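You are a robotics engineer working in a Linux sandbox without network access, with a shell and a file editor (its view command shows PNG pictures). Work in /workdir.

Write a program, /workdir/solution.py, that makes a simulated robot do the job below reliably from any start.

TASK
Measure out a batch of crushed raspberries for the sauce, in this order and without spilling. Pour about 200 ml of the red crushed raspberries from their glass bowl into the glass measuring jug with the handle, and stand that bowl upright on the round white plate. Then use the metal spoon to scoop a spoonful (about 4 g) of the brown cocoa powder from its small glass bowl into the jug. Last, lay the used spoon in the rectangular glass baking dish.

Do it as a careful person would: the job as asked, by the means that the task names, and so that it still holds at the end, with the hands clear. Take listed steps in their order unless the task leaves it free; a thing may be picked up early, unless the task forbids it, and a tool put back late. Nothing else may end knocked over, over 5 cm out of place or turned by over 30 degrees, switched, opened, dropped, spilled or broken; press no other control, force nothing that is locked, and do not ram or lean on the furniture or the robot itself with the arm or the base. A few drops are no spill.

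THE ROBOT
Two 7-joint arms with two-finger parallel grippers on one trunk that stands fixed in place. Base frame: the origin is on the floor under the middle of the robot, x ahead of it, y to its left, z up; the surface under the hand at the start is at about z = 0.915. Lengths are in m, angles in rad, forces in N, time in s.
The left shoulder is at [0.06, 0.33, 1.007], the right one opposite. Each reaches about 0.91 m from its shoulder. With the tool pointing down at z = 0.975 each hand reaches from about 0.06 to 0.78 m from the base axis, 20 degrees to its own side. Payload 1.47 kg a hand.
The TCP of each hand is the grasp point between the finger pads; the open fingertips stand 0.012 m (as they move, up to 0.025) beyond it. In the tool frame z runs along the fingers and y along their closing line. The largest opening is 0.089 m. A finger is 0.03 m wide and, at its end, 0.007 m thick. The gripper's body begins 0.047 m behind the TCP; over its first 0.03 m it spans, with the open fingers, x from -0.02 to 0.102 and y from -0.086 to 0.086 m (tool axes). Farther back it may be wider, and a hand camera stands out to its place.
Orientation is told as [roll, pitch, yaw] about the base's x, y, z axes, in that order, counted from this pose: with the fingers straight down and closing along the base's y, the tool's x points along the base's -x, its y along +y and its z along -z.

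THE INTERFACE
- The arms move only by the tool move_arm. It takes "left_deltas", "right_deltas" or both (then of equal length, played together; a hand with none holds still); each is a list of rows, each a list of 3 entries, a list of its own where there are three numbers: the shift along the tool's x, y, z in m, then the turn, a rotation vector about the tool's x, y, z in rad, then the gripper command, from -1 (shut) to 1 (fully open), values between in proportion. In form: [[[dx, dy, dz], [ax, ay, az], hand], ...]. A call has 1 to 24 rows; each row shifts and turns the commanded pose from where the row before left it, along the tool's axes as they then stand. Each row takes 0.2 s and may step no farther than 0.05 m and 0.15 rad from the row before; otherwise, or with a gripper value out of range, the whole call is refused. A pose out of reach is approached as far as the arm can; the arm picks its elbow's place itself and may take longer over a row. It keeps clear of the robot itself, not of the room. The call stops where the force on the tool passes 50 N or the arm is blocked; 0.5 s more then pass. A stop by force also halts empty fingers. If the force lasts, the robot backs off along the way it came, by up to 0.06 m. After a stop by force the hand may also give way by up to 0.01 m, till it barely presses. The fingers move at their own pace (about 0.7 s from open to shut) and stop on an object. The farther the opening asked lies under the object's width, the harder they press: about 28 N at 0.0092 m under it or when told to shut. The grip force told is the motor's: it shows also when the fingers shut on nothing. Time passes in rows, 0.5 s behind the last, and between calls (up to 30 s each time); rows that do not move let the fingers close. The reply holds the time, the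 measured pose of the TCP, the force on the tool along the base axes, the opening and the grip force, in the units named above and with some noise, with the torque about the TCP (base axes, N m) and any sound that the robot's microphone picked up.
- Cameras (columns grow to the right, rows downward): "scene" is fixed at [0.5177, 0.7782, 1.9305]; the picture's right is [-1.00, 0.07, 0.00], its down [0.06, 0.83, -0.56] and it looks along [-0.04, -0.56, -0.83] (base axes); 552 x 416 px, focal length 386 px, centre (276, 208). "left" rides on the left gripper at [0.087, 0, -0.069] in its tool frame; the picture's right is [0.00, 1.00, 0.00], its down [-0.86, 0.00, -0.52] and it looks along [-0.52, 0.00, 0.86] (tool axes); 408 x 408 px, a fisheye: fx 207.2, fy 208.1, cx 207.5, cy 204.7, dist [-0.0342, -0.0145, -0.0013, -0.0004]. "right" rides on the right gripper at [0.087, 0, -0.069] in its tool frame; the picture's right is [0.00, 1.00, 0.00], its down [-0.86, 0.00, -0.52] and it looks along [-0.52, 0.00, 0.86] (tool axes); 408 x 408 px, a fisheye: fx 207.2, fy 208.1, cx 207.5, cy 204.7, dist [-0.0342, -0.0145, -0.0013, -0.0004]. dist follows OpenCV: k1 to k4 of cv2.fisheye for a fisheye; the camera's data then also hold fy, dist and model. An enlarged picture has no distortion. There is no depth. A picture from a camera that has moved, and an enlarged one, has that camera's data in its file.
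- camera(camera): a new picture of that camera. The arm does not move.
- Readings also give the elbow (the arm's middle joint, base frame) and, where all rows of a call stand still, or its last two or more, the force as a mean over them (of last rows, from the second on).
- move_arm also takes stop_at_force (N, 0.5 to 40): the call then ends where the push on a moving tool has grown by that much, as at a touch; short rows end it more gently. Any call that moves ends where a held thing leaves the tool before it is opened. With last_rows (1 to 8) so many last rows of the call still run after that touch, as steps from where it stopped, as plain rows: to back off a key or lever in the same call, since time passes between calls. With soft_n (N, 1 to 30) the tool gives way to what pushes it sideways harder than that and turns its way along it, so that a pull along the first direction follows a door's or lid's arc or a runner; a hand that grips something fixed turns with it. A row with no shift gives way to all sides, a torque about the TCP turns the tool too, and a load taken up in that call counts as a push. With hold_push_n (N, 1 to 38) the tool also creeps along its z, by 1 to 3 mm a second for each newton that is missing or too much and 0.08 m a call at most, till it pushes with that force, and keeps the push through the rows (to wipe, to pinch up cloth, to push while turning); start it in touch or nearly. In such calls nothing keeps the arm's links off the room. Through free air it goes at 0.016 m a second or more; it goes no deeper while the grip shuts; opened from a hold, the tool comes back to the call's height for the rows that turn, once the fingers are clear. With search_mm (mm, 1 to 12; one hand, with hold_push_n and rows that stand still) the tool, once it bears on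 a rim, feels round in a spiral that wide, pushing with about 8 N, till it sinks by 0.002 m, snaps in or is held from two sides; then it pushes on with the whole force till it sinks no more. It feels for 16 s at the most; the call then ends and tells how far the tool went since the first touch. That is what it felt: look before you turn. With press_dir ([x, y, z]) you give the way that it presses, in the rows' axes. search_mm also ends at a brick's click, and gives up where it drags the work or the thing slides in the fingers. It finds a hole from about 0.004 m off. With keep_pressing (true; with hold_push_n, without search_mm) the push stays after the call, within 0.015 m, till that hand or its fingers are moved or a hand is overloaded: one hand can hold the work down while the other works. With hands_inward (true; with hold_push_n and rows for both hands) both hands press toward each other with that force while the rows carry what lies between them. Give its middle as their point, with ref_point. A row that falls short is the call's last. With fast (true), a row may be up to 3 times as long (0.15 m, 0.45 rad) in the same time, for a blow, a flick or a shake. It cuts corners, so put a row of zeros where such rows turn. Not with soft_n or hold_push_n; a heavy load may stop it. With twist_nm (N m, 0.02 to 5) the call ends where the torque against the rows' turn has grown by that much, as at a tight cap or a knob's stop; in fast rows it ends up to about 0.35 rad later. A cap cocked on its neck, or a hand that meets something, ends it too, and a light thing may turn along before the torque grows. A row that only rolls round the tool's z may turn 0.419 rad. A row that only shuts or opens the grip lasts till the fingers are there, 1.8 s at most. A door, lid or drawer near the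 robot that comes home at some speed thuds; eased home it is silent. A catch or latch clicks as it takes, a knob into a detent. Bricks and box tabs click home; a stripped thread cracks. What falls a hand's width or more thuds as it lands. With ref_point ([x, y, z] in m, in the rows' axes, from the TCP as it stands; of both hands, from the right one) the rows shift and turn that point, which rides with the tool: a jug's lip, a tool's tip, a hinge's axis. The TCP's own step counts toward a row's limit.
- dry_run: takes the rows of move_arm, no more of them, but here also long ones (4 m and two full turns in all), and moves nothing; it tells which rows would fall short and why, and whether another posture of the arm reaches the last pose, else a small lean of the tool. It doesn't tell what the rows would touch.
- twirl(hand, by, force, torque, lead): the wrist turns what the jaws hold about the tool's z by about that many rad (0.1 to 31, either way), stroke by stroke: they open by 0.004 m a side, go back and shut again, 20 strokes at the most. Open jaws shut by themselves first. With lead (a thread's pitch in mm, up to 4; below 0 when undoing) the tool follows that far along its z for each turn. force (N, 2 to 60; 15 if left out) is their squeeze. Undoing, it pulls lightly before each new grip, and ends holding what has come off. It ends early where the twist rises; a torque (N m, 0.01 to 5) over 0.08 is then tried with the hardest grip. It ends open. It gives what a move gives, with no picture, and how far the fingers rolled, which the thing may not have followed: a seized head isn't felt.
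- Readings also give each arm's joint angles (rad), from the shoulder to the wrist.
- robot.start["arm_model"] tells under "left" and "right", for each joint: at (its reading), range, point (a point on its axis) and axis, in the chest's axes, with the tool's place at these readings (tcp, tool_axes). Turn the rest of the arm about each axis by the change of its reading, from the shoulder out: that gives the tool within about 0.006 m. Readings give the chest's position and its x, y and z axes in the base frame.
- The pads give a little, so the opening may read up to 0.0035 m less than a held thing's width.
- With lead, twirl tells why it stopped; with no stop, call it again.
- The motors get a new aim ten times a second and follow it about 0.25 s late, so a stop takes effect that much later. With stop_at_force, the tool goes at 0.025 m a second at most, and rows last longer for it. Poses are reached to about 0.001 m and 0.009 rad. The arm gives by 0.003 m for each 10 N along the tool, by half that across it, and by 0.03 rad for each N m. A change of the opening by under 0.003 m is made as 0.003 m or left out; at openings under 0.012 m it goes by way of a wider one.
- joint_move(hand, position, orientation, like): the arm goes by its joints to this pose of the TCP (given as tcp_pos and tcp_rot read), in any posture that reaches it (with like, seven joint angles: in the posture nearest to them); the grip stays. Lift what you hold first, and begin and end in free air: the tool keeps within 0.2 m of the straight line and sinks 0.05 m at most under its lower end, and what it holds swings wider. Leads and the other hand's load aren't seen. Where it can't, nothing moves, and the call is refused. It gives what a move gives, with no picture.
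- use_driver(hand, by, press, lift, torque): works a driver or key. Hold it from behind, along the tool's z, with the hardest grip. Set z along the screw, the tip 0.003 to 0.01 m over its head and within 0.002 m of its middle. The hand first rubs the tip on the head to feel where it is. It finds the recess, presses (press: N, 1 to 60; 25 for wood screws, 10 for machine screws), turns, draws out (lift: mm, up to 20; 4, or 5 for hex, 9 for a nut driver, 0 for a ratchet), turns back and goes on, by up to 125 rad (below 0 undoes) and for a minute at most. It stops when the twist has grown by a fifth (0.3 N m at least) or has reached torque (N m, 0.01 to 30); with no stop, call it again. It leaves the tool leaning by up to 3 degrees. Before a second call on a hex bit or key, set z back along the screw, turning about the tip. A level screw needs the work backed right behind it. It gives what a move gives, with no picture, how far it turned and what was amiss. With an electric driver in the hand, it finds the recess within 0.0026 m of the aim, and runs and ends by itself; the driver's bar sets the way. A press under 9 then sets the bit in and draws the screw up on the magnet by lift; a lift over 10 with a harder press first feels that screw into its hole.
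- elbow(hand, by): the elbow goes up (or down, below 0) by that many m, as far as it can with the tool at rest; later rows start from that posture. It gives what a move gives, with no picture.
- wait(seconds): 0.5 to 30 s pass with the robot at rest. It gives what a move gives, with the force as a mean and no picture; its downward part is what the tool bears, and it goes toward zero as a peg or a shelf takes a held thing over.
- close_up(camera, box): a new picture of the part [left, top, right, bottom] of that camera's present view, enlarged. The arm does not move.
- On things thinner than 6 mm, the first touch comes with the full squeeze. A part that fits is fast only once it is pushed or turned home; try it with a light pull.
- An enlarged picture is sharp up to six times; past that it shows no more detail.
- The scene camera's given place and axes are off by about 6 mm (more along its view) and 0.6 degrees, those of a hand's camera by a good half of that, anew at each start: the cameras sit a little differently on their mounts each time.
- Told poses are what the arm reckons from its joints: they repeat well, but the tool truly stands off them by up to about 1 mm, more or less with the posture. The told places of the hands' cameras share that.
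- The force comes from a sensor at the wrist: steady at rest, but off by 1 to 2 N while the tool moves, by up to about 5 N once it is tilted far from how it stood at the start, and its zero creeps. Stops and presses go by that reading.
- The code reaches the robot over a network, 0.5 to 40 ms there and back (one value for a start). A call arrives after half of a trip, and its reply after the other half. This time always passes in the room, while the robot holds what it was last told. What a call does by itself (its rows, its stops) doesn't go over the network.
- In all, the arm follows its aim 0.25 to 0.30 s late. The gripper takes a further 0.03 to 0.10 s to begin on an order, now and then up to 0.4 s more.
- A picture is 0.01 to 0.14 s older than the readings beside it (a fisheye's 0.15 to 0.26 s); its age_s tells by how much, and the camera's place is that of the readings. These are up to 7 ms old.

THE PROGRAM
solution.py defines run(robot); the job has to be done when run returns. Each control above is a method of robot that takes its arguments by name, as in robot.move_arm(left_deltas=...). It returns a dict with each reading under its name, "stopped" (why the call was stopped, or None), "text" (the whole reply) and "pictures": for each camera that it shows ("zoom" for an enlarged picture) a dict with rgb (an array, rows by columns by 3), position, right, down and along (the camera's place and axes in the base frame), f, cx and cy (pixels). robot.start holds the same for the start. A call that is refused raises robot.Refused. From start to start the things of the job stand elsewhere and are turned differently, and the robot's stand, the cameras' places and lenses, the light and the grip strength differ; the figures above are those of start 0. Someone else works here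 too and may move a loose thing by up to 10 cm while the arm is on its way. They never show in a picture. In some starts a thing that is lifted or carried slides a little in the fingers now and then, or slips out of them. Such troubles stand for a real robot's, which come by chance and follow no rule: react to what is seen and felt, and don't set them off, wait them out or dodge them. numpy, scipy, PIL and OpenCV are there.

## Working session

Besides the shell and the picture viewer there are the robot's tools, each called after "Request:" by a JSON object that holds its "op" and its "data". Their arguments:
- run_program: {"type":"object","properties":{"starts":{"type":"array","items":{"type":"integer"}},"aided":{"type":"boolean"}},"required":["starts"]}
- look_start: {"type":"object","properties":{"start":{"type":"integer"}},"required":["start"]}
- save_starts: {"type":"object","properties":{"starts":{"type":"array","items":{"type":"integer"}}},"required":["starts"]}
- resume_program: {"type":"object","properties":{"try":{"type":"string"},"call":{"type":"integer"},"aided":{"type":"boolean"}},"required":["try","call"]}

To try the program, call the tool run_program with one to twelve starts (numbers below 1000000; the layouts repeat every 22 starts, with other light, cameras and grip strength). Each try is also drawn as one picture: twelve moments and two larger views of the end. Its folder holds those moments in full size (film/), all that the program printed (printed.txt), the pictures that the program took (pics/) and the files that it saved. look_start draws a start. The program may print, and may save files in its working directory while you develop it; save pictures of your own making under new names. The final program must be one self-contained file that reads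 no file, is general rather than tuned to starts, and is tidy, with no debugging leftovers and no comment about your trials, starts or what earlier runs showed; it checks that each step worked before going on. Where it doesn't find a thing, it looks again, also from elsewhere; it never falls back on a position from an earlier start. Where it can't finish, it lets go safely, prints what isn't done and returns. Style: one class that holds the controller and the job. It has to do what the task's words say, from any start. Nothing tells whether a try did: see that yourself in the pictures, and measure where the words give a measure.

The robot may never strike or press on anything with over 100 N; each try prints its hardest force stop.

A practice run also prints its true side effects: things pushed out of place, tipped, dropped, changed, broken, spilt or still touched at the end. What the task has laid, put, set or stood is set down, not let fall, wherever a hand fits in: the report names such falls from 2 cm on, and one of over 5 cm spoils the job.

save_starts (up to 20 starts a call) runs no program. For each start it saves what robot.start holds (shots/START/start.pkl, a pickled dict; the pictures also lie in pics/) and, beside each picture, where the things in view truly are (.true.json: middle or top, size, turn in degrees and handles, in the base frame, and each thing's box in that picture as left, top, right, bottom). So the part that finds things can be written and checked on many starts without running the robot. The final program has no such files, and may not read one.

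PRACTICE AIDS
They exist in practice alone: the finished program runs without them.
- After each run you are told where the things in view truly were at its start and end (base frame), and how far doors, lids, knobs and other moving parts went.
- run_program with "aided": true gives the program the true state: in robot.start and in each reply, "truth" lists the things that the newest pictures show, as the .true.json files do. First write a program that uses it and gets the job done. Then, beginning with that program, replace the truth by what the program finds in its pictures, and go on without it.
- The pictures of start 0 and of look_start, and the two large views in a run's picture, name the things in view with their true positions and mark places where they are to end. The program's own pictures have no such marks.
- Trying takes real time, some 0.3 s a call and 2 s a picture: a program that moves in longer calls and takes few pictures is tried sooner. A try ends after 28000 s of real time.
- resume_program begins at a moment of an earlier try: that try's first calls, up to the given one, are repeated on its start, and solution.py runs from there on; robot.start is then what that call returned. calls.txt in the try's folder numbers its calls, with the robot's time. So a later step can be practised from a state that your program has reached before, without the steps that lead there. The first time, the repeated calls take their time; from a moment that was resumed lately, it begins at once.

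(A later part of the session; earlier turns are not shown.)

View /workdir/runs/061_start1127/film.png

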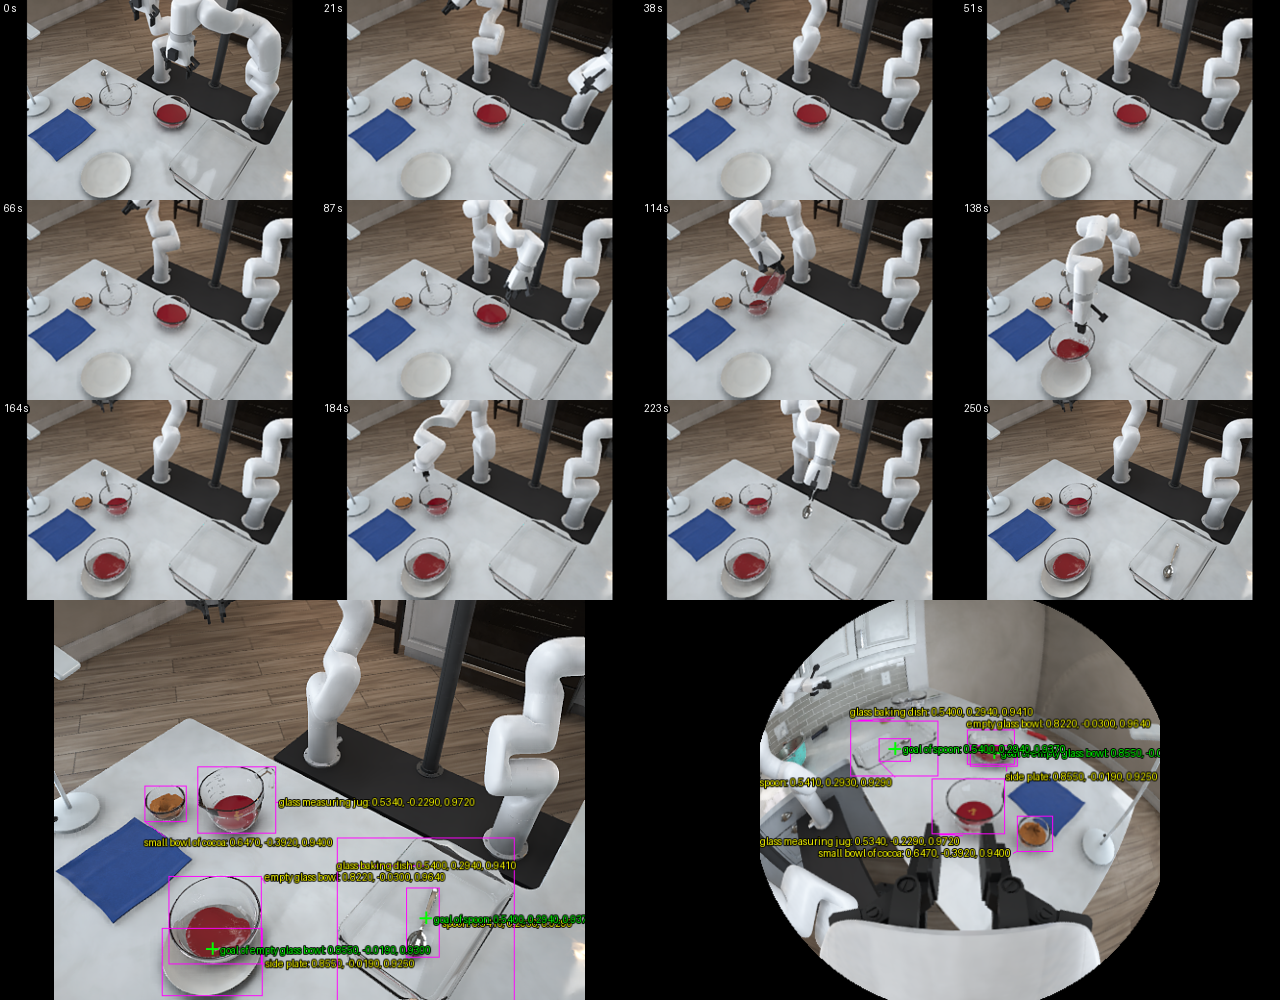

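View /workdir/runs/061_start1130/film.png

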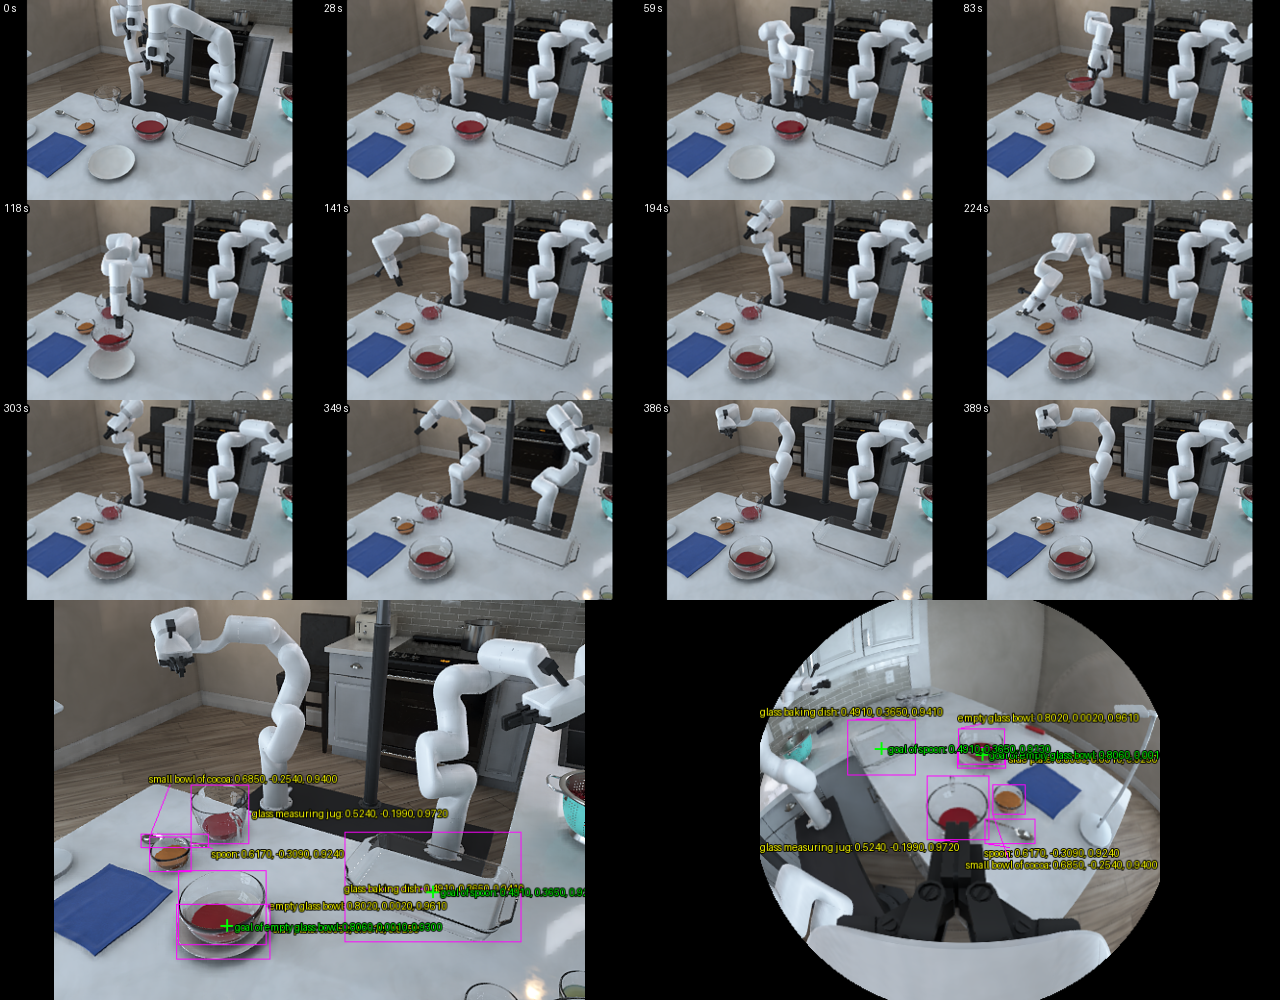

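View /workdir/runs/061_start1128/film.png

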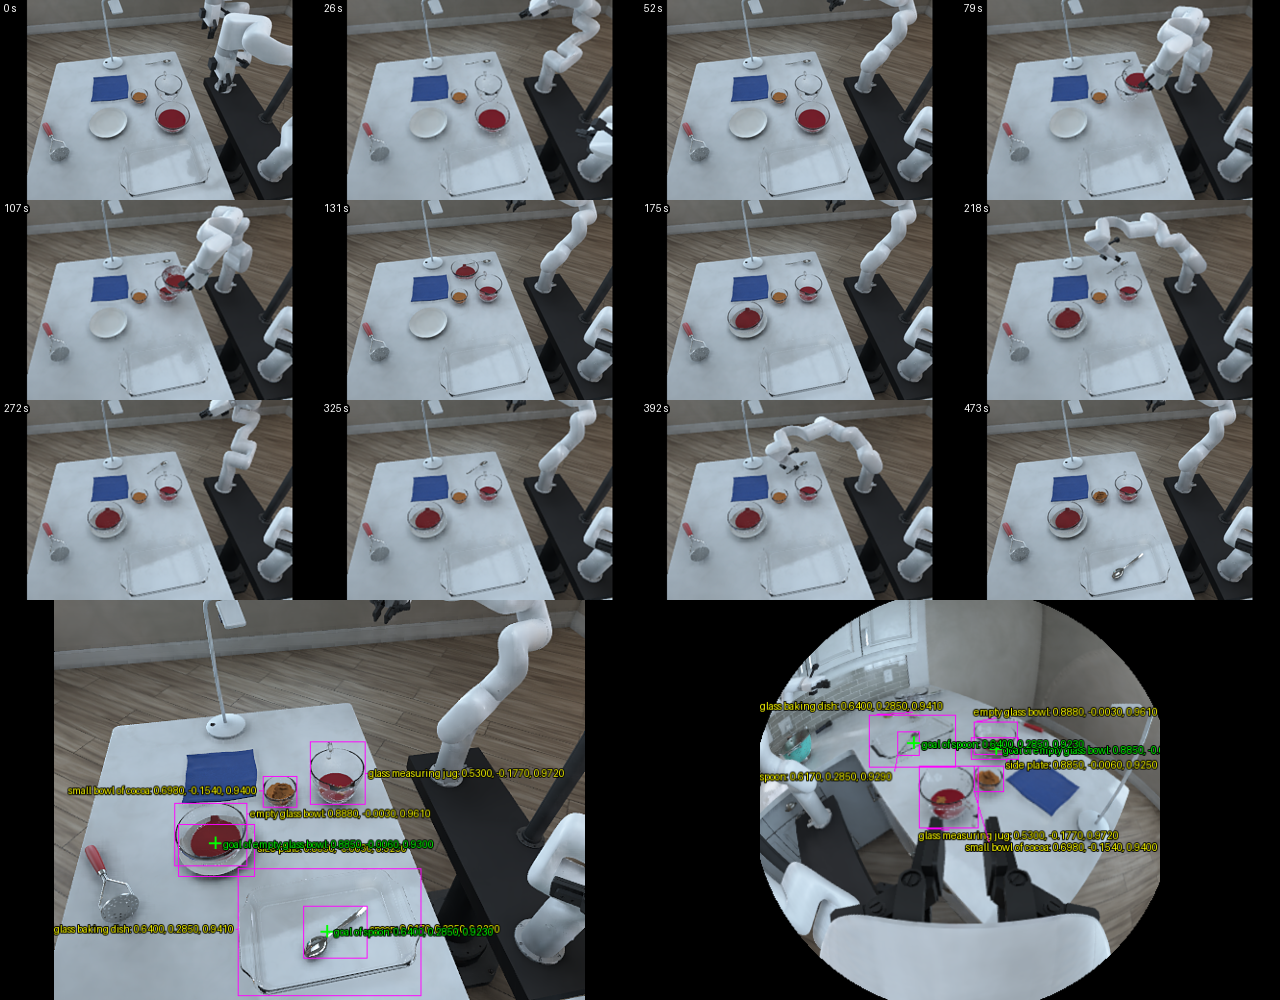

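```bash
cd /workdir && for s in 1124 1125 1126 1127 1128 1129 1130 1131 1132 1133; do echo "=== $s"; ls runs/061_start$s | tr '\n' ' '; echo; cat runs/061_start$s/printed.txt | tail -20; done
```

```text
=== 1124
calls.txt film film.png pics printed.txt solution.py 
Done: the jug holds about 200 ml of raspberries and 4.2 g of cocoa.
=== 1125
calls.txt film film.png pics printed.txt solution.py 
Done: the jug holds about 201 ml of raspberries and 3.0 g of cocoa.
=== 1126
calls.txt film film.png pics printed.txt solution.py 
Done: the jug holds about 199 ml of raspberries and 4.0 g of cocoa.
=== 1127
calls.txt film film.png pics printed.txt solution.py 
Done: the jug holds about 203 ml of raspberries and 4.2 g of cocoa.
=== 1128
calls.txt film film.png pics printed.txt solution.py 
Done: the jug holds about 200 ml of raspberries and 4.6 g of cocoa.
=== 1129
calls.txt film film.png pics printed.txt solution.py 
Done: the jug holds about 198 ml of raspberries and 4.7 g of cocoa.
=== 1130
calls.txt film film.png pics printed.txt solution.py 
Stopped: the spoon is out of reach. Not done: adding the cocoa, laying the spoon in the dish.
=== 1131
calls.txt film film.png pics printed.txt solution.py 
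Done: the jug holds about 197 ml of raspberries and 4.4 g of cocoa.
=== 1132
calls.txt film film.png pics printed.txt solution.py 
Done: the jug holds about 198 ml of raspberries and 3.2 g of cocoa.
=== 1133
calls.txt film film.png pics printed.txt solution.py 
Done: the jug holds about 197 ml of raspberries and 4.5 g of cocoa.
```

```bash
cd /workdir && cat tools/callseq.py; python tools/callseq.py 061_start1128 400; echo; head -5 runs/061_start1128/calls.txt | cut -c1-400
```

```text
import sys
L=[l.split() for l in open(f'/workdir/runs/{sys.argv[1]}/calls.txt') if l[0].isdigit()]
s=''
for l in L[:int(sys.argv[2])]:
    if int(l[0])%20==0: s+=f' [{l[0]}:{float(l[1]):.0f}]'
    s+={'move_arm':'m','camera':'c','close_up':'z','wait':'W','elbow':'e'}[l[3]]
print(s)
mmemcmmemcmemememcm [20:34]ememcczzzzzzzzzzzzzz [40:44]zzzzzzzzcccmmemccmcm [60:68]mmmcmmczczcmzczmmWWW [80:94]czzmWWWczzmcmmcmmmmm [100:126]cmccczczmmcmcmmmmcmm [120:154]czczcmmmmmcmmecccmmc [140:183]mcmmmmmzmzmmmmmcmecc [160:205]cmmmmcmcmmmmmWmmmmme [180:244]mmememcmememcmememcm [200:277]emememcczzzzczcccmmm [220:302]cmcmmmmmWmmmmmmememc [240:338]mememcmememcmemememc [260:367]czzzzczcccmmmemcmcmm [280:392]mmmzmmeczmmzzmmmmzzz [300:433]memeczzmmmzzzmemzczz [320:460]mmmmmcmm

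1 5.6 s move_arm
2 6.7 s move_arm
3 8.5 s elbow
4 9.4 s move_arm
5 9.4 s camera
```

```bash
cd /workdir && sed -n 1,400p solution.py
```

```text
"""Pour 200 ml of raspberries into the jug, add a spoonful of cocoa, and put bowl and spoon away."""
from collections import namedtuple

import cv2
import numpy as np
from scipy import fft, ndimage
from scipy.spatial.transform import Rotation

HANDS = ("left", "right")
CAMERAS = HANDS + ("scene",)
AHEAD, ACROSS, UP = np.eye(3)
COMPASS = np.radians(np.arange(0, 360, 15))
TOOL_DOWN = np.diag([-1.0, 1.0, -1.0])
COUNTER = 0.915
SIDE_ROOM = 0.92
BATCH, SPOONFUL = 200.0, 4.0

# Postures from which a hand's camera looks across the counter, down on its own side, and farther out.
LOOKOUTS = np.array([[-1.31, -0.39, 0, 1.9, 1.25, 2.19, -1.7], [0.37, -1.11, 0.07, 2.17, -0.65, 1.47, 0.62],
                     [-0.23, -1.11, 0.07, 2.17, -0.65, 1.47, 0.62]])

# Sizes of the round things: radius and height of the rim.
ROUND = {"bowl": (0.0875, 0.079), "jug": (0.076, 0.115), "cocoa": (0.048, 0.051), "plate": (0.099, 0.020)}
DISH_HALF, DISH_FLOOR, DISH_HEIGHT = np.array([0.195, 0.12]), np.array([0.145, 0.095]), 0.052

# Balls (x, y, z, radius in the thing's own frame) that cover the lamp, the bowl and the spoon.
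BALLS = {"lamp": np.array([[0, 0, -0.04, 0.09], [-0.04, 0.02, 0.43, 0.05], [-0.085, 0.08, 0.425, 0.07]]
                          + [[0, 0, z, 0.03] for z in np.arange(0.06, 0.45, 0.045)]),
         "bowl": np.array([[0.06 * np.cos(a), 0.06 * np.sin(a), 0.052, 0.028] for a in COMPASS[::3]]
                          + [[0.035 * np.cos(a), 0.035 * np.sin(a), 0.025, 0.026] for a in COMPASS[::6]]),
         "spoon": np.array([[0.085, 0, 0.002, 0.011], [0.06, 0.009, 0, 0.011], [0.06, -0.009, 0, 0.011],
                            [-0.05, 0, -0.004, 0.006], [-0.09, 0, -0.006, 0.006]])}
NO_BALLS = np.zeros((0, 4))
SPOON_TIP, SPOON_HEAD, HANDLE = np.array([[0.095, 0, 0.003], [0.063, 0, 0.003], [0.989, 0, 0.148]])
# How high the origin of a thing lies over what it rests on, and how high the floors of plate and dish lie.
RESTING = {"spoon": 0.009}
FLOORS = {"plate": 0.006, "dish": 0.007}
# Half the length and width of the patch of counter that a thing leaves bare.
FOOTPRINTS = {"bowl": (0.105, 0.105), "spoon": (0.12, 0.04)}
# For each thing that is picked up: the fingers' opening before the grip, the least and the most that they read
# with a sound grip, and how far back along their approach they hover and take the last look.
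PINCH = {"bowl": (0.03, 0.003, 0.011, 0.075, 0.048), "spoon": (0.025, 0.005, 0.014, 0.07, 0.025)}

# The hand's camera in the tool frame: place, and the picture's right, down and view axes as columns.
LENS = np.array([0.0875, 0.0, -0.0694])
LENS_AXES = np.array([[0.0, -0.8566, -0.516], [1.0, 0.0, 0.0], [0.0, -0.516, 0.8566]])

# Balls (x, y, z, radius in the tool frame) that cover the gripper's body, its camera and the wrist.
HAND_BALLS = np.array([[0, y, -0.067, 0.022] for y in (-0.05, -0.025, 0, 0.025, 0.05)]
                      + [[0, y, -0.11, 0.038] for y in (-0.025, 0.025)]
                      + [[-0.035, 0, -0.115, 0.026], [0.087, 0, -0.076, 0.028], [0.05, 0, -0.11, 0.018],
                         [0, 0, -0.16, 0.045], [0, 0, -0.21, 0.05], [0, 0, -0.26, 0.058]])

# For the vessels: a level, the radius there, how the radius grows with the level, and the ml up to that level.
GAUGES = {"bowl": (0.0313, 0.0733, 0.55, 351), "jug": (0.0325, 0.057, 0.36, 206)}
# The ml of thick puree that stay in the bowl at these tilts (degrees).
TILTS, KEPT = np.array([[22, 30, 36, 40, 44, 47, 52, 55, 58, 65, 75], [720, 494, 364, 296, 240, 205, 157, 133, 113, 76, 40]])
# A heap of cocoa on the spoon weighs this many g times the square of its area in square cm.
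HEAP_WEIGHT = 0.041
# The ways to pour: in which direction, and how far round the rim from the grip.
POURS = np.array([[direction, lip] for lip in np.radians([180, 155, -155, 130, -130]) for direction in COMPASS])

# A choice of ways for a carried thing: its poses (ways x steps), a cost for each way, what the fingers and the
# thing may touch on them, whether the thing has to stay level on its way there, and whether they pick it up,
# for which the thing needs no room itself and the hand may squeeze in as a last resort.
Stage = namedtuple("Stage", "ways cost touching level picks", defaults=[False])


def length(v):
    return np.linalg.norm(v, axis=-1)


def unit(v):
    v = np.asarray(v, float)
    return v / np.maximum(length(v), 1e-12)[..., None]


def heading(angle):
    """Level unit vectors at these angles from the base's x."""
    return np.stack([np.cos(angle), np.sin(angle), np.zeros_like(angle, float)], -1)


def bearing(v):
    return np.arctan2(v[..., 1], v[..., 0])


def wrap(angle):
    return (angle + np.pi) % (2 * np.pi) - np.pi


def turn(axis, angle):
    """Rotation matrices about an axis; both may be arrays."""
    vector = unit(axis) * np.asarray(angle, float)[..., None]
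    return Rotation.from_rotvec(vector.reshape(-1, 3)).as_matrix().reshape(vector.shape + (3,))


def turn_vector(matrix):
    return Rotation.from_matrix(matrix.reshape(-1, 3, 3)).as_rotvec().reshape(matrix.shape[:-1])


def pose(place=(0, 0, 0), axes=np.eye(3)):
    """Homogeneous transforms from places and rotation matrices."""
    place = np.asarray(place, float)
    out = np.zeros(np.broadcast_shapes(place.shape[:-1], axes.shape[:-2]) + (4, 4))
    out[..., :3, :3], out[..., :3, 3], out[..., 3, 3] = axes, place, 1
    return out


def spun(axis, angle):
    return pose(axes=turn(axis, angle))


def moved(frame, points):
    """Points given in a frame, expressed in that frame's parent."""
    return np.asarray(points) @ np.swapaxes(frame[..., :3, :3], -1, -2) + (
        frame[..., None, :3, 3] if np.ndim(points) > 1 else frame[..., :3, 3])


def between(a, b, share):
    """The pose that lies this share of the way from a to b."""
    vector = turn_vector(b[..., :3, :3] @ np.swapaxes(a[..., :3, :3], -1, -2))
    return pose(a[..., :3, 3] + share * (b[..., :3, 3] - a[..., :3, 3]),
                turn(vector, share * length(vector)) @ a[..., :3, :3])


def tool_axes(along, closing):
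    along = unit(along)
    closing = unit(closing - along * np.sum(closing * along, -1)[..., None])
    return np.stack([np.cross(closing, along), closing, along], -1)


def project(picture, points):
    """Pixels at which points of the base frame appear."""
    offset = np.asarray(points, float) - picture["position"]
    x, y, z = offset @ picture["right"], offset @ picture["down"], offset @ picture["along"]
    if picture.get("model") == "fisheye":
        radius = np.hypot(x, y) + 1e-12
        angle = np.minimum(np.arctan2(radius, z), 1.4)
        scale = angle * np.polyval([*picture["dist"][::-1], 1], angle ** 2) / radius
    else:
        scale = 1 / np.maximum(z, 1e-4)
    return np.stack([picture["cx"] + picture["f"] * x * scale,
                     picture["cy"] + picture.get("fy", picture["f"]) * y * scale], -1)


def rays(picture, pixels):
    pixels = np.asarray(pixels, float)
    x = (pixels[..., 0] - picture["cx"]) / picture["f"]
    y = (pixels[..., 1] - picture["cy"]) / picture.get("fy", picture["f"])
    z = np.ones_like(x)
    if picture.get("model") == "fisheye":
        bent = np.clip(np.hypot(x, y), 1e-9, 1.2)
        angle = bent
        for _ in range(10):
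            angle = bent / np.polyval([*picture["dist"][::-1], 1], angle ** 2)
        z = np.hypot(x, y) / np.tan(angle)
    return unit(x[..., None] * picture["right"] + y[..., None] * picture["down"] + z[..., None] * picture["along"])


def on_level(picture, pixels, height):
    """Where the rays of these pixels meet a level plane."""
    ray = rays(picture, pixels)
    return picture["position"] + ray * ((height - picture["position"][2]) / np.minimum(ray[..., 2], -1e-3))[..., None]



def strokes(*lines, step=0.005):
    """Short straight pieces (pieces x 2 x 3) along lines that are given by their corners."""
    pieces = []
    for corners in map(np.array, lines):
        run = np.r_[0, np.cumsum(length(np.diff(corners, axis=0)))]
        marks = np.linspace(0, run[-1], 1 + max(1, round(run[-1] / step)))
        points = np.stack([np.interp(marks, run, column) for column in corners.T], 1)
        pieces.append(np.stack([points[:-1], points[1:]], 1))
    return np.concatenate(pieces)


def ring(radius, height, first=0, last=360):
    return radius * heading(np.radians(np.linspace(first, last, 91))) + height * UP


def mirrored(*lines):
    return [np.array(line) * [1, side, 1] for line in lines for side in (1, -1)]


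# The edges by which each thing is known, in its own frame.
DISH_EDGE = np.array([[0, 0.117, 0.05], [0.138, 0.117, 0.05], [0.155, 0.110, 0.05], [0.166, 0.096, 0.05],
                      [0.172, 0.080, 0.05], [0.189, 0.063, 0.05], [0.192, 0.052, 0.05], [0.192, 0, 0.05]])
SPOON_EDGE = np.array([[-94, 0, -7], [-92, 4.5, -7], [-85, 6, -7], [-60, 5.5, -5], [-20, 4, 1], [0, 2.9, 4], [20, 2.5, 7],
                       [33, 3.9, 6], [34.7, 7.4, 5.5], [39, 12.6, 4], [48, 18, 3], [60, 20.2, 3.4], [72, 18, 3.4],
                       [83, 13.6, 3.7], [90, 9.3, 3.7], [95.5, 0, 4.3]]) / 1000
OUTLINES = {
    "bowl": strokes(ring(0.0875, 0.078)),
    "cocoa": strokes(ring(0.0483, 0.05), step=0.004),
    "plate": strokes(ring(0.0995, 0.019)),
    "jug": strokes(ring(0.0765, 0.113, 45, 315), *mirrored(
        [[0.054, 0.054, 0.113], [0.069, 0.035, 0.113], [0.086, 0.012, 0.113], [0.0885, 0, 0.113]],
        [[-0.08, 0.006, 0.103], [-0.114, 0.006, 0.103], [-0.124, 0.006, 0.09], [-0.12, 0.006, 0.045]])),
    "dish": strokes(*mirrored(DISH_EDGE, DISH_EDGE * [-1, 1, 1], [[0.168, 0, 0.05], [0.168, 0.07, 0.05]],
                              [[-0.168, 0, 0.05], [-0.168, 0.07, 0.05]]), step=0.008),
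    "spoon": strokes(*mirrored(SPOON_EDGE), step=0.004),
    "lamp": strokes(ring(0.07, 0.012), [[0, 0, 0.03], [0, 0, 0.39], [-0.015, 0.009, 0.425], [-0.07, 0.04, 0.447]],
                    [[-0.049, 0.06, 0.449], [-0.102, 0.043, 0.45], [-0.12, 0.10, 0.402], [-0.068, 0.116, 0.40],
                     [-0.049, 0.06, 0.449]], step=0.008)}
# Lines in or round each thing, with weights for a ground map's layers: the last two are roughness and colour.
GROUND = {"plate": [(strokes(ring(0.03, 0), ring(0.07, 0)), [0, 0, -1, -1])],
          "lamp": [(strokes(ring(0.045, 0)), [0, 0, -0.5, -1])],
          "dish": [(strokes(*mirrored([[-0.12, 0.02, 0], [0.12, 0.02, 0]], [[-0.12, 0.07, 0], [0.12, 0.07, 0]])), [0, 0, -1, -1]),
                   (OUTLINES["dish"], [0, 0, 0, -0.5])],
          "spoon": [(strokes(*mirrored([[-0.125, 0, 0], [-0.108, 0, 0], [-0.1, 0.022, 0], [0.015, 0.022, 0],
                                        [0.05, 0.036, 0], [0.09, 0.032, 0], [0.11, 0, 0], [0.125, 0, 0]])), [0, 0, -2, -2]),
                    (strokes(*mirrored([[0.04, 0.006, 0], [0.06, 0.014, 0], [0.085, 0.008, 0]], [[0.045, 0.002, 0], [0.08, 0.004, 0]]),
                             step=0.003), [0, 0, 1.8, -1])]}
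# Long things must show both their parts, so that a mere straight edge does not pass for them.
PARTS = {"spoon": lambda x: x > 0.03, "dish": lambda x: np.abs(x) > 0.138}
# The height at which each thing's outline is sought, and at which turns (degrees).
SEARCH = {"bowl": (0.078, [0]), "cocoa": (0.05, [0]), "plate": (0.019, [0]), "jug": (0.113, range(0, 360, 15)),
          "lamp": (0.012, [0]), "dish": (0.05, range(0, 180, 4)), "spoon": (0.002, range(0, 360, 6))}
PLAIN = ("bowl", "cocoa", "plate")
MAP_STEP = 0.003
# The score from which a thing counts as seen at a new place, and where it was before.
SURE, LIKELY = {name: 0.55 if name == "spoon" else 0.9 for name in SEARCH}, 0.22
# Colour, height and radius of what lies in the bowls.
CONTENTS = {"bowl": ("red", 0.028, 0.045), "cocoa": ("brown", 0.026, 0.03)}
# The edges of the fully open fingers as their own camera sees them, in the tool frame.
FINGER_EDGES = strokes(*mirrored([[-0.015, 0.0445, -0.026], [-0.015, 0.0445, 0.0105], [0.015, 0.0445, 0.0105],
                                  [0.015, 0.0515, 0.0105], [0.015, 0.0535, -0.006]]), step=0.002)


def placed(frame, outline):
    return outline @ frame[:3, :3].T + frame[:3, 3]


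def apart(name, one, other):
    """How far the outline of a thing lies, on average, from itself at another pose."""
    return length(placed(one, OUTLINES[name]) - placed(other, OUTLINES[name])).mean()


def nudge(change):
    """The small transform of a shift and a rotation vector."""
    return pose(change[:3], Rotation.from_rotvec(change[3:]).as_matrix())


def slide(change):
    """The transform of a shift along x and y and a turn about z."""
    return nudge([*change[:2], 0, 0, 0, change[2]])


def camera_pose(picture):
    return pose(picture["position"], np.transpose([picture["right"], picture["down"], picture["along"]]))


def sample(image, pixels):
    """The picture's values at these pixels, zero outside it."""
    flat = np.clip(np.reshape(pixels, (len(pixels), -1, 2)), -9, 9999).astype(np.float32) - 0.5
    return cv2.remap(image, flat, None, cv2.INTER_LINEAR).reshape(pixels.shape[:-1] + image.shape[2:])


def smooth(image, pixels):
    return cv2.GaussianBlur(image, (0, 0), pixels)


def grain(picture):
    """Edge directions as vectors at the doubled angle; faint edges count nearly as much as strong ones."""
    if "grain" not in picture:
        light = smooth(np.log(picture["rgb"].astype(np.float32) + 30), 0.7)
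        x, y = (cv2.Sobel(light, cv2.CV_32F, *order, scale=1 / 8) for order in ((1, 0), (0, 1)))
        power = (x * x + y * y).mean(2)
        floor = 4 * np.quantile(smooth(power, 1)[picture["rgb"].max(2) > 25], 0.3) + 1e-6
        vectors = smooth(np.dstack([(x * x - y * y).mean(2), (2 * x * y).mean(2)]), 0.9)
        picture["grain"] = vectors / (smooth(power, 2.5) + 0.5 * smooth(power, 0.9) + floor)[..., None] * 1.5
        picture["grain"][hidden(picture)] = 0
    return picture["grain"]


def hidden(picture):
    """Where the picture may show no more than the robot and what it holds."""
    if "hidden" not in picture:
        rows, columns = picture["rgb"].shape[:2]
        x, y = np.meshgrid(*[np.linspace(0, size, size // 3) for size in (columns, rows)])
        ray = rays(picture, np.dstack([x, y]))
        balls = np.concatenate([picture.get(key, NO_BALLS) for key in ("arms", "load")])
        offset = balls[:, :3] - picture["position"]
        mask = (ray @ offset.T > np.sqrt(np.maximum(length(offset) ** 2 - balls[:, 3] ** 2, 0))).any(2)
        if picture.get("opening") is not None:
            ray = ray @ camera_pose(picture)[:3, :3] @ LENS_AXES.T
            side, ahead = np.moveaxis(LENS[1:] + ray[..., 1:] * ((LENS[0] - 0.015) / np.maximum(-ray[..., :1], 1e-3)), 2, 0)
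            out = np.abs(side) - picture["opening"] / 2
            mask |= (ahead < -0.035) | ((ahead < 0.031) & (out > -0.001 - 0.15 * picture["opening"]) & (out < 0.014 + 0.3 * (0.025 - ahead)))
        picture["hidden"] = cv2.resize(mask.astype(np.float32), (columns, rows)) > 0.5
    return picture["hidden"]


def doubled(normals):
    x, y = np.moveaxis(normals, -1, 0)
    return np.stack([x * x - y * y, 2 * x * y], -1)


def crossing(picture, outline):
    """The middle of each piece in the picture, and its normal there."""
    ends = project(picture, outline)
    return ends.mean(-2), unit(ends[..., 1, ::-1] - ends[..., 0, ::-1]) * [1, -1]


def edges(picture, pixels, normals):
    """How well the picture's edges at these pixels agree with the normals."""
    return np.sum(sample(grain(picture), pixels) * doubled(normals), -1)


def fit(pictures, shape, spread, blur=0.0018, response=edges):
    """The change, within some spreads of zero, at which shape(change) lies best on the pictures' edges.

    Gives that change and the mean response along the shape for each picture.
    """
    random, spread = np.random.default_rng(0), np.array(spread, float)
    best = np.zeros(len(spread))
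    for share in (1, 0.25):
        outlines = np.array([shape((best + 0.01 * step) * spread) for step in np.eye(len(best) + 1)[:, 1:]])
        profiles = []
        for picture in pictures:
            middles, normals = crossing(picture, outlines)
            slopes = 100 * np.sum((middles[1:] - middles[0]) * normals[0], -1)
            scale = picture["f"] / length(outlines[0].mean((0, 1)) - picture["position"])
            least = max(blur * scale, picture.get("doubt", 0) * picture["f"], 0.5)
            reach = min(3 * share * np.quantile(length(slopes.T), 0.8) + 3 * least, 250)
            offsets = np.linspace(-reach, reach, 161)
            table = response(picture, middles[0, :, None] + offsets[:, None] * normals[0, :, None], normals[0, :, None])
            profiles.append((table, slopes * 80 / reach, least * 80 / reach))

        def merits(trials, width):
            out = []
            for table, slopes, least in profiles:
                soft = ndimage.gaussian_filter1d(table, max(least, 0.25 * np.median(length(slopes.T * width))))
                at = np.clip(80 + trials @ slopes, 0, 159.99)
                rows, low = np.arange(len(table)), at.astype(int)
                out.append((soft[rows, low] * (low + 1 - at) + soft[rows, low + 1] * (at - low)).mean(1))
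            return np.array(out)

        step, width = np.zeros(len(best)), share * np.eye(len(best))
        for count in (1500, 500, 400, 300, 300, 300):
            trials = step + random.normal(size=(count, len(best))) @ width.T
            merit = merits(trials, np.sqrt(np.sum(width ** 2, 1)) / 2).sum(0) - 0.004 * np.sum((best + trials) ** 2, 1)
            elite = trials[np.argsort(-merit)[:20]]
            step = elite[:6].mean(0)
            width = np.linalg.cholesky(np.atleast_2d(np.cov(elite.T)) + 0.08 * width @ width.T)
        best = best + step
    return best * spread, merits(step[None], 0)[:, 0]


def tint(picture, colour):
    """Per pixel, from 0 to 1: how surely it shows raspberries ("red") or cocoa ("brown")."""
    if colour not in picture:
        red, green, blue = np.moveaxis(smooth(picture["rgb"].astype(np.float32), 0.6), 2, 0)
        warm = np.clip(((red - np.minimum(green, blue)) / (red + 20) - 0.17) / 0.2, 0, 1)
        yellow = (green - blue) / np.maximum(red - blue, 1)
        picture["red"] = warm * np.clip((0.2 - yellow) / 0.1, 0, 1)
        picture["brown"] = warm ** 2 * np.clip((0.25 - np.abs(yellow - 0.45)) / 0.08, 0, 1)
    return picture[colour]


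def red_edges(picture, pixels, normals):
    """How sharply the green light changes at these pixels, where they border on raspberries."""
    green = smooth(picture["rgb"][..., 1].astype(np.float32), 0.6)
    step = np.abs(sample(green, pixels + normals) - sample(green, pixels - normals)) / np.quantile(green, 0.8)
    return step * sample(cv2.dilate(tint(picture, "red"), np.ones((5, 5))), pixels)


def patch(mask, seat):
    """The solid piece of a mask that covers most of the seat, if any covers a fair part of it."""
    labels, _ = ndimage.label(ndimage.binary_opening(mask, iterations=5))
    covered = np.bincount(labels[seat], minlength=2)[1:]
    return (labels == 1 + covered.argmax()) & (covered.max() > 0.03 * seat.sum())


def level_grid(centre, count, step, height):
    x, y = np.meshgrid(*[np.arange(-count, count + 1) * step] * 2)
    return np.dstack([centre[0] + x, centre[1] + y, np.full_like(x, height)])


def clutter(picture):
    """Two values per pixel, from 0 to 1: how rough or dark it is beside the plain counter, and how colourful."""
    if "clutter" not in picture:
        rgb = smooth(picture["rgb"].astype(np.float32), 0.7)
        pale = np.median(rgb[rgb.mean(2) >= np.quantile(rgb.mean(2), 0.75)], 0)
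        shade = np.log((rgb + 10) / (pale + 10))
        light = shade.mean(2)
        rough = np.maximum((-light - 0.5) / 0.3, (np.hypot(*np.gradient(light)) - 0.02) / 0.05)
        colourful = cv2.dilate((np.ptp(shade, axis=2) - 0.25) / 0.2, np.ones((3, 3)))
        picture["clutter"] = np.clip(np.dstack([rough, colourful]), 0, 1) * ~hidden(picture)[..., None]
    return picture["clutter"]


def ground_map(picture, centre, count, height):
    """The picture's edge directions and its clutter, laid onto a level plane."""
    pixels = project(picture, level_grid(centre, count, MAP_STEP, height)).astype(np.float32)
    seen = sample(grain(picture), pixels)
    angle = np.arctan2(seen[..., 1], seen[..., 0]) / 2
    normal = np.dstack([np.cos(angle), np.sin(angle)])
    turned = np.dstack([np.sum(np.gradient(pixels, axis=axis) * normal, 2) for axis in (1, 0)])
    directions = doubled(unit(turned)) * np.minimum(length(seen), 1.2)[..., None]
```

```bash
cd /workdir && grep -n "def \|^class " solution.py | sed -n 45,200p; for s in 1124 1125 1126 1127 1128 1129 1130 1131 1132 1133; do echo "== $s"; python tools/callseq.py 061_start$s 500; done
```

```text
493:    def tool(self, hand):
497:    def joints(self, hand):
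502:    def forward(self, hand, q):
515:    def limits(self, hand):
518:    def solve(self, hand, goals, q, steps, unwind=0.0, rise=0.0):
541:    def postures(self, hand, goals):
551:    def raised(self, hand, q):
556:    def shoulder(self, hand):
559:    def balls(self, hand, q, opening=None, load=None):
577:    def carried(name, grip):
582:    def fingertip(opening):
586:    def room(self, centres, skip=()):
610:    def clearance(self, hand, q, touching=(), opening=None, load=None, alone=False):
634:    def merit(self, hand, q, miss, **around):
642:    def rehearse(self, hand, q, way, **around):
653:    def rows(self, hand, way, speed, spin):
668:    def follow(self, hand, way, speed=0.15, spin=0.6, **options):
681:    def shifted(self, hand, shift):
684:    def inward(self, hand):
688:    def set_fingers(self, hand, opening):
693:    def elbow_drop(self, hand, planned, actual):
697:    def raise_elbow(self, hand):
703:    def legs(self, hand, postures):
716:    def free_way(self, hand, goal):
742:    def travel(self, hand, goal):
751:    def park(self, hand, station=0):
758:    def corrected(self, camera, picture):
768:    def picture(self, camera):
771:    def enlarged(self, camera, centre, radius, finest=0.0009):
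793:    def calibrate(self, picture, outline, spread):
800:    def elsewhere(self, name, places):
805:    def favour(self, name, centre, bonus):
809:    def examine(self, name, guess, half):
826:        def shape(change):
837:    def seek(self, names):
869:    def survey(self):
878:    def confirm(self, name):
896:    def look(self, name):
916:    def look_round(self):
929:    def in_hand(self):
933:    def pried(self):
937:    def look_in_hand(self):
964:    def slid(self, grip, change):
971:    def contents(self, name, cameras):
990:    def spoonful(self):
1004:    def on_plate(self):
1007:    def in_dish(self):
1013:    def free_spots(self, radius):
1036:    def transit(a, b):
1046:    def trial(self, name, hand, grip, stage, alone):
1057:    def chain(self, name, hand, grip, stages, held=False):
1094:    def bowl_grip(lean, side):
1103:    def spoon_grip(along, lean, side):
1108:    def grips(self, name, working):
1120:    def approach(name):
1124:    def picking(self, name, things):
1135:    def lifting(self, name):
1139:    def pouring_pose(self, direction, lip, tilt):
1147:    def pouring(self):
1152:    def standing(self):
1165:    def spoon_pose(place, direction, point, pitch, roll=0.0):
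1170:    def scooping(self):
1180:    def tipping(self):
1193:    def laying(self):
1203:    def resting(self, takers):
1223:    def check_hold(self):
1231:    def slipping(self):
1243:    def move(self, hand, way, **options):
1249:    def go(self, hand, posture):
1255:    def carry(self, way, **options):
1259:    def leave(self, thing, floor):
1264:    def pick_up(self, name, hand, grip, thing, posture):
1271:        def over(height):
1301:    def put_down(self, way):
1316:    def withdraw(self, hand, direction):
1321:    def bring(self, target, stage, later=()):
1347:    def set_aside(self, takers):
1351:    def takers(self, name, stages, later):
1368:    def hold_for(self, name, stages, later=()):
1401:    def fill(self):
1407:    def poured(self):
1410:    def pour(self):
1417:        def tilt():
1420:        def tilt_to(goal, spin):
1445:    def stand_bowl(self):
1453:    def scoop(self):
1471:    def tip(self):
1487:    def add_cocoa(self):
1497:    def lay_spoon(self):
1505:    def step_back(self):
1514:    def recover(self):
1529:    def persist(self, step):
1541:    def let_go(self):
1548:    def work(self):
1567:def run(robot):
== 1124
mmemcmmemcmememcmem [20:36]emcczzzzzzzzzzzzzzzz [40:45]zzzzzzzzzcccmmccmcmm [60:67]mmcmmcczzcmczzmmWWWc [80:91]zzmWWWczzmcmmccmmmmm [100:120]cmcccmmcmcmmmmmzmczm [120:154]mzzmmmmzzzmmczzmmmzz [140:186]zmzmmmmmcmmecccmmmcm [160:218]cmmmmmzmmczzzmmmmmcm [180:246]eme
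== 1125
mmemcmmemcmememcmem [20:36]emcczzzzzzzzzzzzzzzz [40:45]zzzzzzcccmmccmcmmmmc [60:72]Wcmmcmmmmmcmcccmmcmc [80:101]mmmmcmmcczzcmczzmmWW [100:129]WczzmWWWczzmcmmccmmm [120:155]mmcmcccmemcmcmmmmmzm [140:180]zmmmmmcmecccmmcmcmmm [160:205]mmWmmmmemememcmememc [180:238]memememcmemememcczzz [200:263]zzzcccmemcmcmmmmmzmc [220:282]zmmzzzmmeczzmmmzzzme [240:314]cczzmmmmmcmme
== 1126
mmemcmmemcmememcmem [20:36]emcczzzzzzzzzzzzzzzc [40:44]zzzzzzzzzcccmmccmcmm [60:64]mmcmmcczzcmczzmmWWWc [80:87]zzmWWWczzmcmmccmmmmm [100:115]cmcccmmemcmcmmmmmzmz [120:152]mmmmmcmemecccmmcmcmm [140:181]mmmzmczmmzzzmmczzmmm [160:213]zzzmmczzzmmmmmcczzme
== 1127
mmemcmmemcmememcmem [20:37]emcczzzzzzzzzzzzzzzz [40:46]zzzzzmcmememcczzzmem [60:76]emezcccmmccmcmmmmcmm [80:103]czczcmzczmmWWWczzmWW [100:125]WczzmcmemeczczcmWcmm [120:146]ccmmmmmcmmecccmmmcmc [140:177]mmmmmzmmczmmzzzmmczz [160:211]mmmzzzmmezczzmmmmmcz [180:236]czmmeme
== 1128
mmemcmmemcmemememcm [20:34]ememcczzzzzzzzzzzzzz [40:44]zzzzzzzzcccmmemccmcm [60:68]mmmcmmczczcmzczmmWWW [80:94]czzmWWWczzmcmmcmmmmm [100:126]cmccczczmmcmcmmmmcmm [120:154]czczcmmmmmcmmecccmmc [140:183]mcmmmmmzmzmmmmmcmecc [160:205]cmmmmcmcmmmmmWmmmmme [180:244]mmememcmememcmememcm [200:277]emememcczzzzczcccmmm [220:302]cmcmmmmmWmmmmmmememc [240:338]mememcmememcmemememc [260:367]czzzzczcccmmmemcmcmm [280:392]mmmzmmeczmmzzmmmmzzz [300:433]memeczzmmmzzzmemzczz [320:460]mmmmmcmm
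== 1129
mmemcmmemcmemememcm [20:35]ememcczzzzzzzzzzzzzz [40:46]zzzzzzzzcccmemccmcmm [60:69]mmcmemczczcmzczmmWWW [80:96]czzmWWWczzmcmemcmmmm [100:128]mcmecccmmcmcmmmmcmmc [120:158]cmmmmmcmcccmmemcmcmm [140:190]mmmzmezmmmmmcmmcccmm [160:223]cmcmmmmmzmmczmmzzzmm [180:258]czzmmmzzzmzczzmmmmmc [200:287]mme
== 1130
mmemcmmemcmememcmem [20:37]emcczzzzzzzzzzzzzzzz [40:46]zzzzzzzcccmmccmcmmmm [60:71]cmemeczczWzczcmmczcz [80:85]cmzczmmWWWczzmWWWczz [100:112]mcmmczczcmmmmmcmeccc [120:141]mmmcmcmmmmmWmmmmmeme [140:174]memcmememcmememcmeme [160:206]memcczzzzczcccmmmcmc [180:225]mmmmmzmWmmemememcmem [200:262]emcmemememcmemememcc [220:291]zzzzzzzzzzzzzmcmemem [240:303]cczczzzzmememcmememe [260:330]mccczzzzzzzzzzzmmcme [280:349]memcccczczczzcczmeme [300:371]mememecccWcccWcccWcc [320:389]c
== 1131
mmemcmmemcmemememcm [20:36]ememcczzzzzzzzzzzzzz [40:46]zzzzzzzzzzzcccmmccmc [60:65]mmmmcmemecczzcmczzmm [80:94]WWWczzmWWWczzmcmemec [100:120]cmmmmmcmcccmmcmcmmmm [120:150]mzmczmmzzzmmczzmmmzz [140:178]zmmezczzmmmmmczczmme
== 1132
mmemcmmemcmememcmem [20:42]ememcczzzzzzzzzzzzzz [40:50]zzzzzzzzzzzzzzzzmcme [60:67]memcczzzzczzzmememez [80:86]ccczczmmccmcmmmmcmmc [100:114]zczcmzczmmWWWczzmWWW [120:137]czzmcmmccmmmmmcmcccm [140:170]mcmcmmWmmmmcccmmcmcm [160:192]mmmmzmzmmmmmcmcccmmm [180:227]mcmcmmmmmzmczmmzzmmm [200:266]mzzzmmczzmmmzzzmezcz [220:287]zmmmmmczczmme
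== 1133
mmemcmmemcmememcmem [20:36]emcczzzzzzzzzzzzzzzz [40:45]zzzzzzzzzzzzcccmmemc [60:60]cmcmmmmcmmczczcmzczm [80:84]mWWWczzmWWWczzmcmmcm [100:114]mmmmcmmcccmmemmcmcmm [120:146]mmcmmccmmmmmcmmmmccc [140:187]mmmcmcmmmmmzmezmmmmm [160:215]cmmcccmmcmcmmmmmzmcz [180:250]mmzzzmmczzmmmzzzmemz [200:284]mmmmmcmmecccmmmcmcmm [220:312]mmmzmczzzmmmmmcmme
```

```bash
cd /workdir && cat tools/mont.py; ls runs/061_start1128/film runs/061_start1127/film; ls runs/061_start1128/pics | grep png | tr '\n' ' '; echo; ls runs/061_start1127/pics | grep png | tr '\n' ' '; echo; ls runs/061_start1130/pics | grep png | tr '\n' ' '
```

```text
import cv2,numpy as np,sys
def mont(files,out,cols=3,scale=1.0,label=True):
    ims=[]
    for f in files:
        im=cv2.imread(f) if isinstance(f,str) else f
        if scale!=1: im=cv2.resize(im,None,fx=scale,fy=scale,interpolation=cv2.INTER_CUBIC if scale>1 else cv2.INTER_AREA)
        else: im=im.copy()
        if label and isinstance(f,str): cv2.putText(im,f.split('/')[-1][:-4],(3,14),0,0.5,(0,255,255),1)
        ims.append(im)
    h=max(i.shape[0] for i in ims); w=max(i.shape[1] for i in ims)
    ims=[cv2.copyMakeBorder(i,0,h-i.shape[0],0,w-i.shape[1],0) for i in ims]
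    while len(ims)%cols: ims.append(np.zeros_like(ims[0]))
    cv2.imwrite(out,np.vstack([np.hstack(ims[i:i+cols]) for i in range(0,len(ims),cols)]))
if __name__=='__main__':
    mont(sys.argv[3:],'/workdir/view/a.png',int(sys.argv[1]),float(sys.argv[2]))
runs/061_start1127/film:
00_0s.png
01_21s.png
02_38s.png
03_51s.png
04_66s.png
05_87s.png
06_114s.png
07_138s.png
08_164s.png
09_184s.png
10_223s.png
11_250s.png

runs/061_start1128/film:
00_0s.png
01_26s.png
02_52s.png
03_79s.png
04_107s.png
05_131s.png
06_175s.png
07_218s.png
08_272s.png
09_325s.png
10_392s.png
11_473s.png
000_left.png 000_right.png 000_scene.png 006_left.png 012_right.png 022_left.png 030_right.png 031_scene.png 032_zoom.png 033_zoom.png 034_zoom.png 035_zoom.png 036_zoom.png 037_zoom.png 038_zoom.png 039_zoom.png 040_zoom.png 041_zoom.png 042_zoom.png 043_zoom.png 044_zoom.png 045_zoom.png 046_zoom.png 047_zoom.png 049_zoom.png 050_zoom.png 051_zoom.png 052_zoom.png 053_zoom.png 054_zoom.png 055_left.png 056_right.png 057_scene.png 063_right.png 064_right.png 066_right.png 073_right.png 076_right.png 077_zoom.png 078_right.png 079_zoom.png 080_right.png 083_zoom.png 084_right.png 085_zoom.png 093_right.png 094_zoom.png 095_zoom.png 101_right.png 102_zoom.png 103_zoom.png 106_right.png 110_right.png 117_right.png 120_left.png 121_right.png 122_scene.png 123_zoom.png 124_right.png 125_zoom.png 128_right.png 131_right.png 137_right.png 140_right.png 141_zoom.png 142_right.png 143_zoom.png 144_right.png 151_right.png 156_left.png 157_right.png 158_scene.png 161_right.png 163_right.png 170_zoom.png 172_zoom.png 179_right.png 182_left.png 183_right.png 184_scene.png 190_right.png 192_right.png 213_left.png 220_right.png 227_left.png 235_right.png 236_scene.png 237_zoom.png 238_zoom.png 239_zoom.png 240_zoom.png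 241_right.png 242_zoom.png 243_left.png 244_right.png 245_scene.png 249_right.png 251_right.png 270_left.png 277_right.png 283_left.png 292_right.png 293_scene.png 294_zoom.png 295_zoom.png 296_zoom.png 297_zoom.png 298_right.png 299_zoom.png 300_left.png 301_right.png 302_scene.png 308_right.png 310_right.png 317_zoom.png 321_right.png 322_zoom.png 326_zoom.png 327_zoom.png 332_zoom.png 333_zoom.png 334_zoom.png 340_right.png 341_zoom.png 342_zoom.png 346_zoom.png 347_zoom.png 348_zoom.png 352_zoom.png 353_right.png 354_zoom.png 355_zoom.png 362_right.png 
000_left.png 000_right.png 000_scene.png 006_left.png 012_right.png 020_left.png 028_right.png 029_scene.png 030_zoom.png 031_zoom.png 032_zoom.png 033_zoom.png 034_zoom.png 035_zoom.png 036_zoom.png 037_zoom.png 038_zoom.png 039_zoom.png 040_zoom.png 041_zoom.png 042_zoom.png 043_zoom.png 044_zoom.png 045_zoom.png 047_zoom.png 048_zoom.png 049_zoom.png 050_zoom.png 051_zoom.png 054_left.png 061_right.png 062_scene.png 063_zoom.png 065_zoom.png 066_zoom.png 074_zoom.png 075_left.png 076_right.png 077_scene.png 081_right.png 082_right.png 084_right.png 091_right.png 094_right.png 095_zoom.png 096_right.png 097_zoom.png 098_right.png 101_zoom.png 102_right.png 103_zoom.png 110_right.png 111_zoom.png 112_zoom.png 118_right.png 119_zoom.png 120_zoom.png 123_right.png 129_right.png 130_zoom.png 131_right.png 132_zoom.png 133_right.png 136_right.png 140_right.png 141_right.png 148_right.png 153_left.png 154_right.png 155_scene.png 160_right.png 162_right.png 169_zoom.png 172_right.png 173_zoom.png 177_zoom.png 178_zoom.png 179_zoom.png 182_right.png 183_zoom.png 184_zoom.png 189_zoom.png 190_zoom.png 191_zoom.png 196_zoom.png 197_right.png 198_zoom.png 199_zoom.png 206_right.png 207_zoom.png 208_right.png 209_zoom.png 
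000_left.png 000_right.png 000_scene.png 006_left.png 012_right.png 020_left.png 028_right.png 029_scene.png 030_zoom.png 031_zoom.png 032_zoom.png 033_zoom.png 034_zoom.png 035_zoom.png 036_zoom.png 037_zoom.png 038_zoom.png 039_zoom.png 040_zoom.png 041_zoom.png 042_zoom.png 043_zoom.png 044_zoom.png 046_zoom.png 047_zoom.png 048_zoom.png 049_zoom.png 050_zoom.png 051_zoom.png 052_zoom.png 053_zoom.png 054_left.png 055_right.png 056_scene.png 060_right.png 061_right.png 063_right.png 070_right.png 076_right.png 077_zoom.png 078_right.png 079_zoom.png 081_zoom.png 082_right.png 083_zoom.png 084_right.png 088_right.png 089_zoom.png 090_right.png 091_zoom.png 092_right.png 094_zoom.png 095_right.png 097_zoom.png 105_right.png 106_zoom.png 107_zoom.png 113_right.png 114_zoom.png 115_zoom.png 118_right.png 121_right.png 122_zoom.png 123_right.png 124_zoom.png 125_right.png 133_right.png 137_left.png 138_right.png 139_scene.png 144_right.png 146_right.png 168_left.png 175_right.png 182_left.png 191_right.png 192_scene.png 193_zoom.png 194_zoom.png 195_zoom.png 196_zoom.png 197_right.png 198_zoom.png 199_left.png 200_right.png 201_scene.png 205_right.png 208_right.png 214_zoom.png 227_left.png 233_right.png 242_left.png 251_right.png 252_scene.png 253_zoom.png 254_zoom.png 255_zoom.png 256_zoom.png 257_zoom.png 258_zoom.png 259_zoom.png 260_zoom.png 261_zoom.png 262_zoom.png 263_zoom.png 264_zoom.png 265_zoom.png 267_left.png 274_right.png 275_scene.png 276_zoom.png 277_right.png 278_zoom.png 279_zoom.png 280_zoom.png 281_zoom.png 287_left.png 296_right.png 297_scene.png 298_left.png 299_zoom.png 300_zoom.png 301_zoom.png 302_zoom.png 303_zoom.png 304_zoom.png 305_zoom.png 306_zoom.png 307_zoom.png 308_zoom.png 309_zoom.png 312_left.png 319_right.png 320_scene.png 321_left.png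 322_right.png 323_zoom.png 324_right.png 325_zoom.png 326_right.png 327_zoom.png 328_zoom.png 329_left.png 330_right.png 331_zoom.png 343_left.png 344_right.png 345_scene.png 347_left.png 348_right.png 349_scene.png 351_left.png 352_right.png 353_scene.png 355_left.png 356_right.png 357_scene.png 
```

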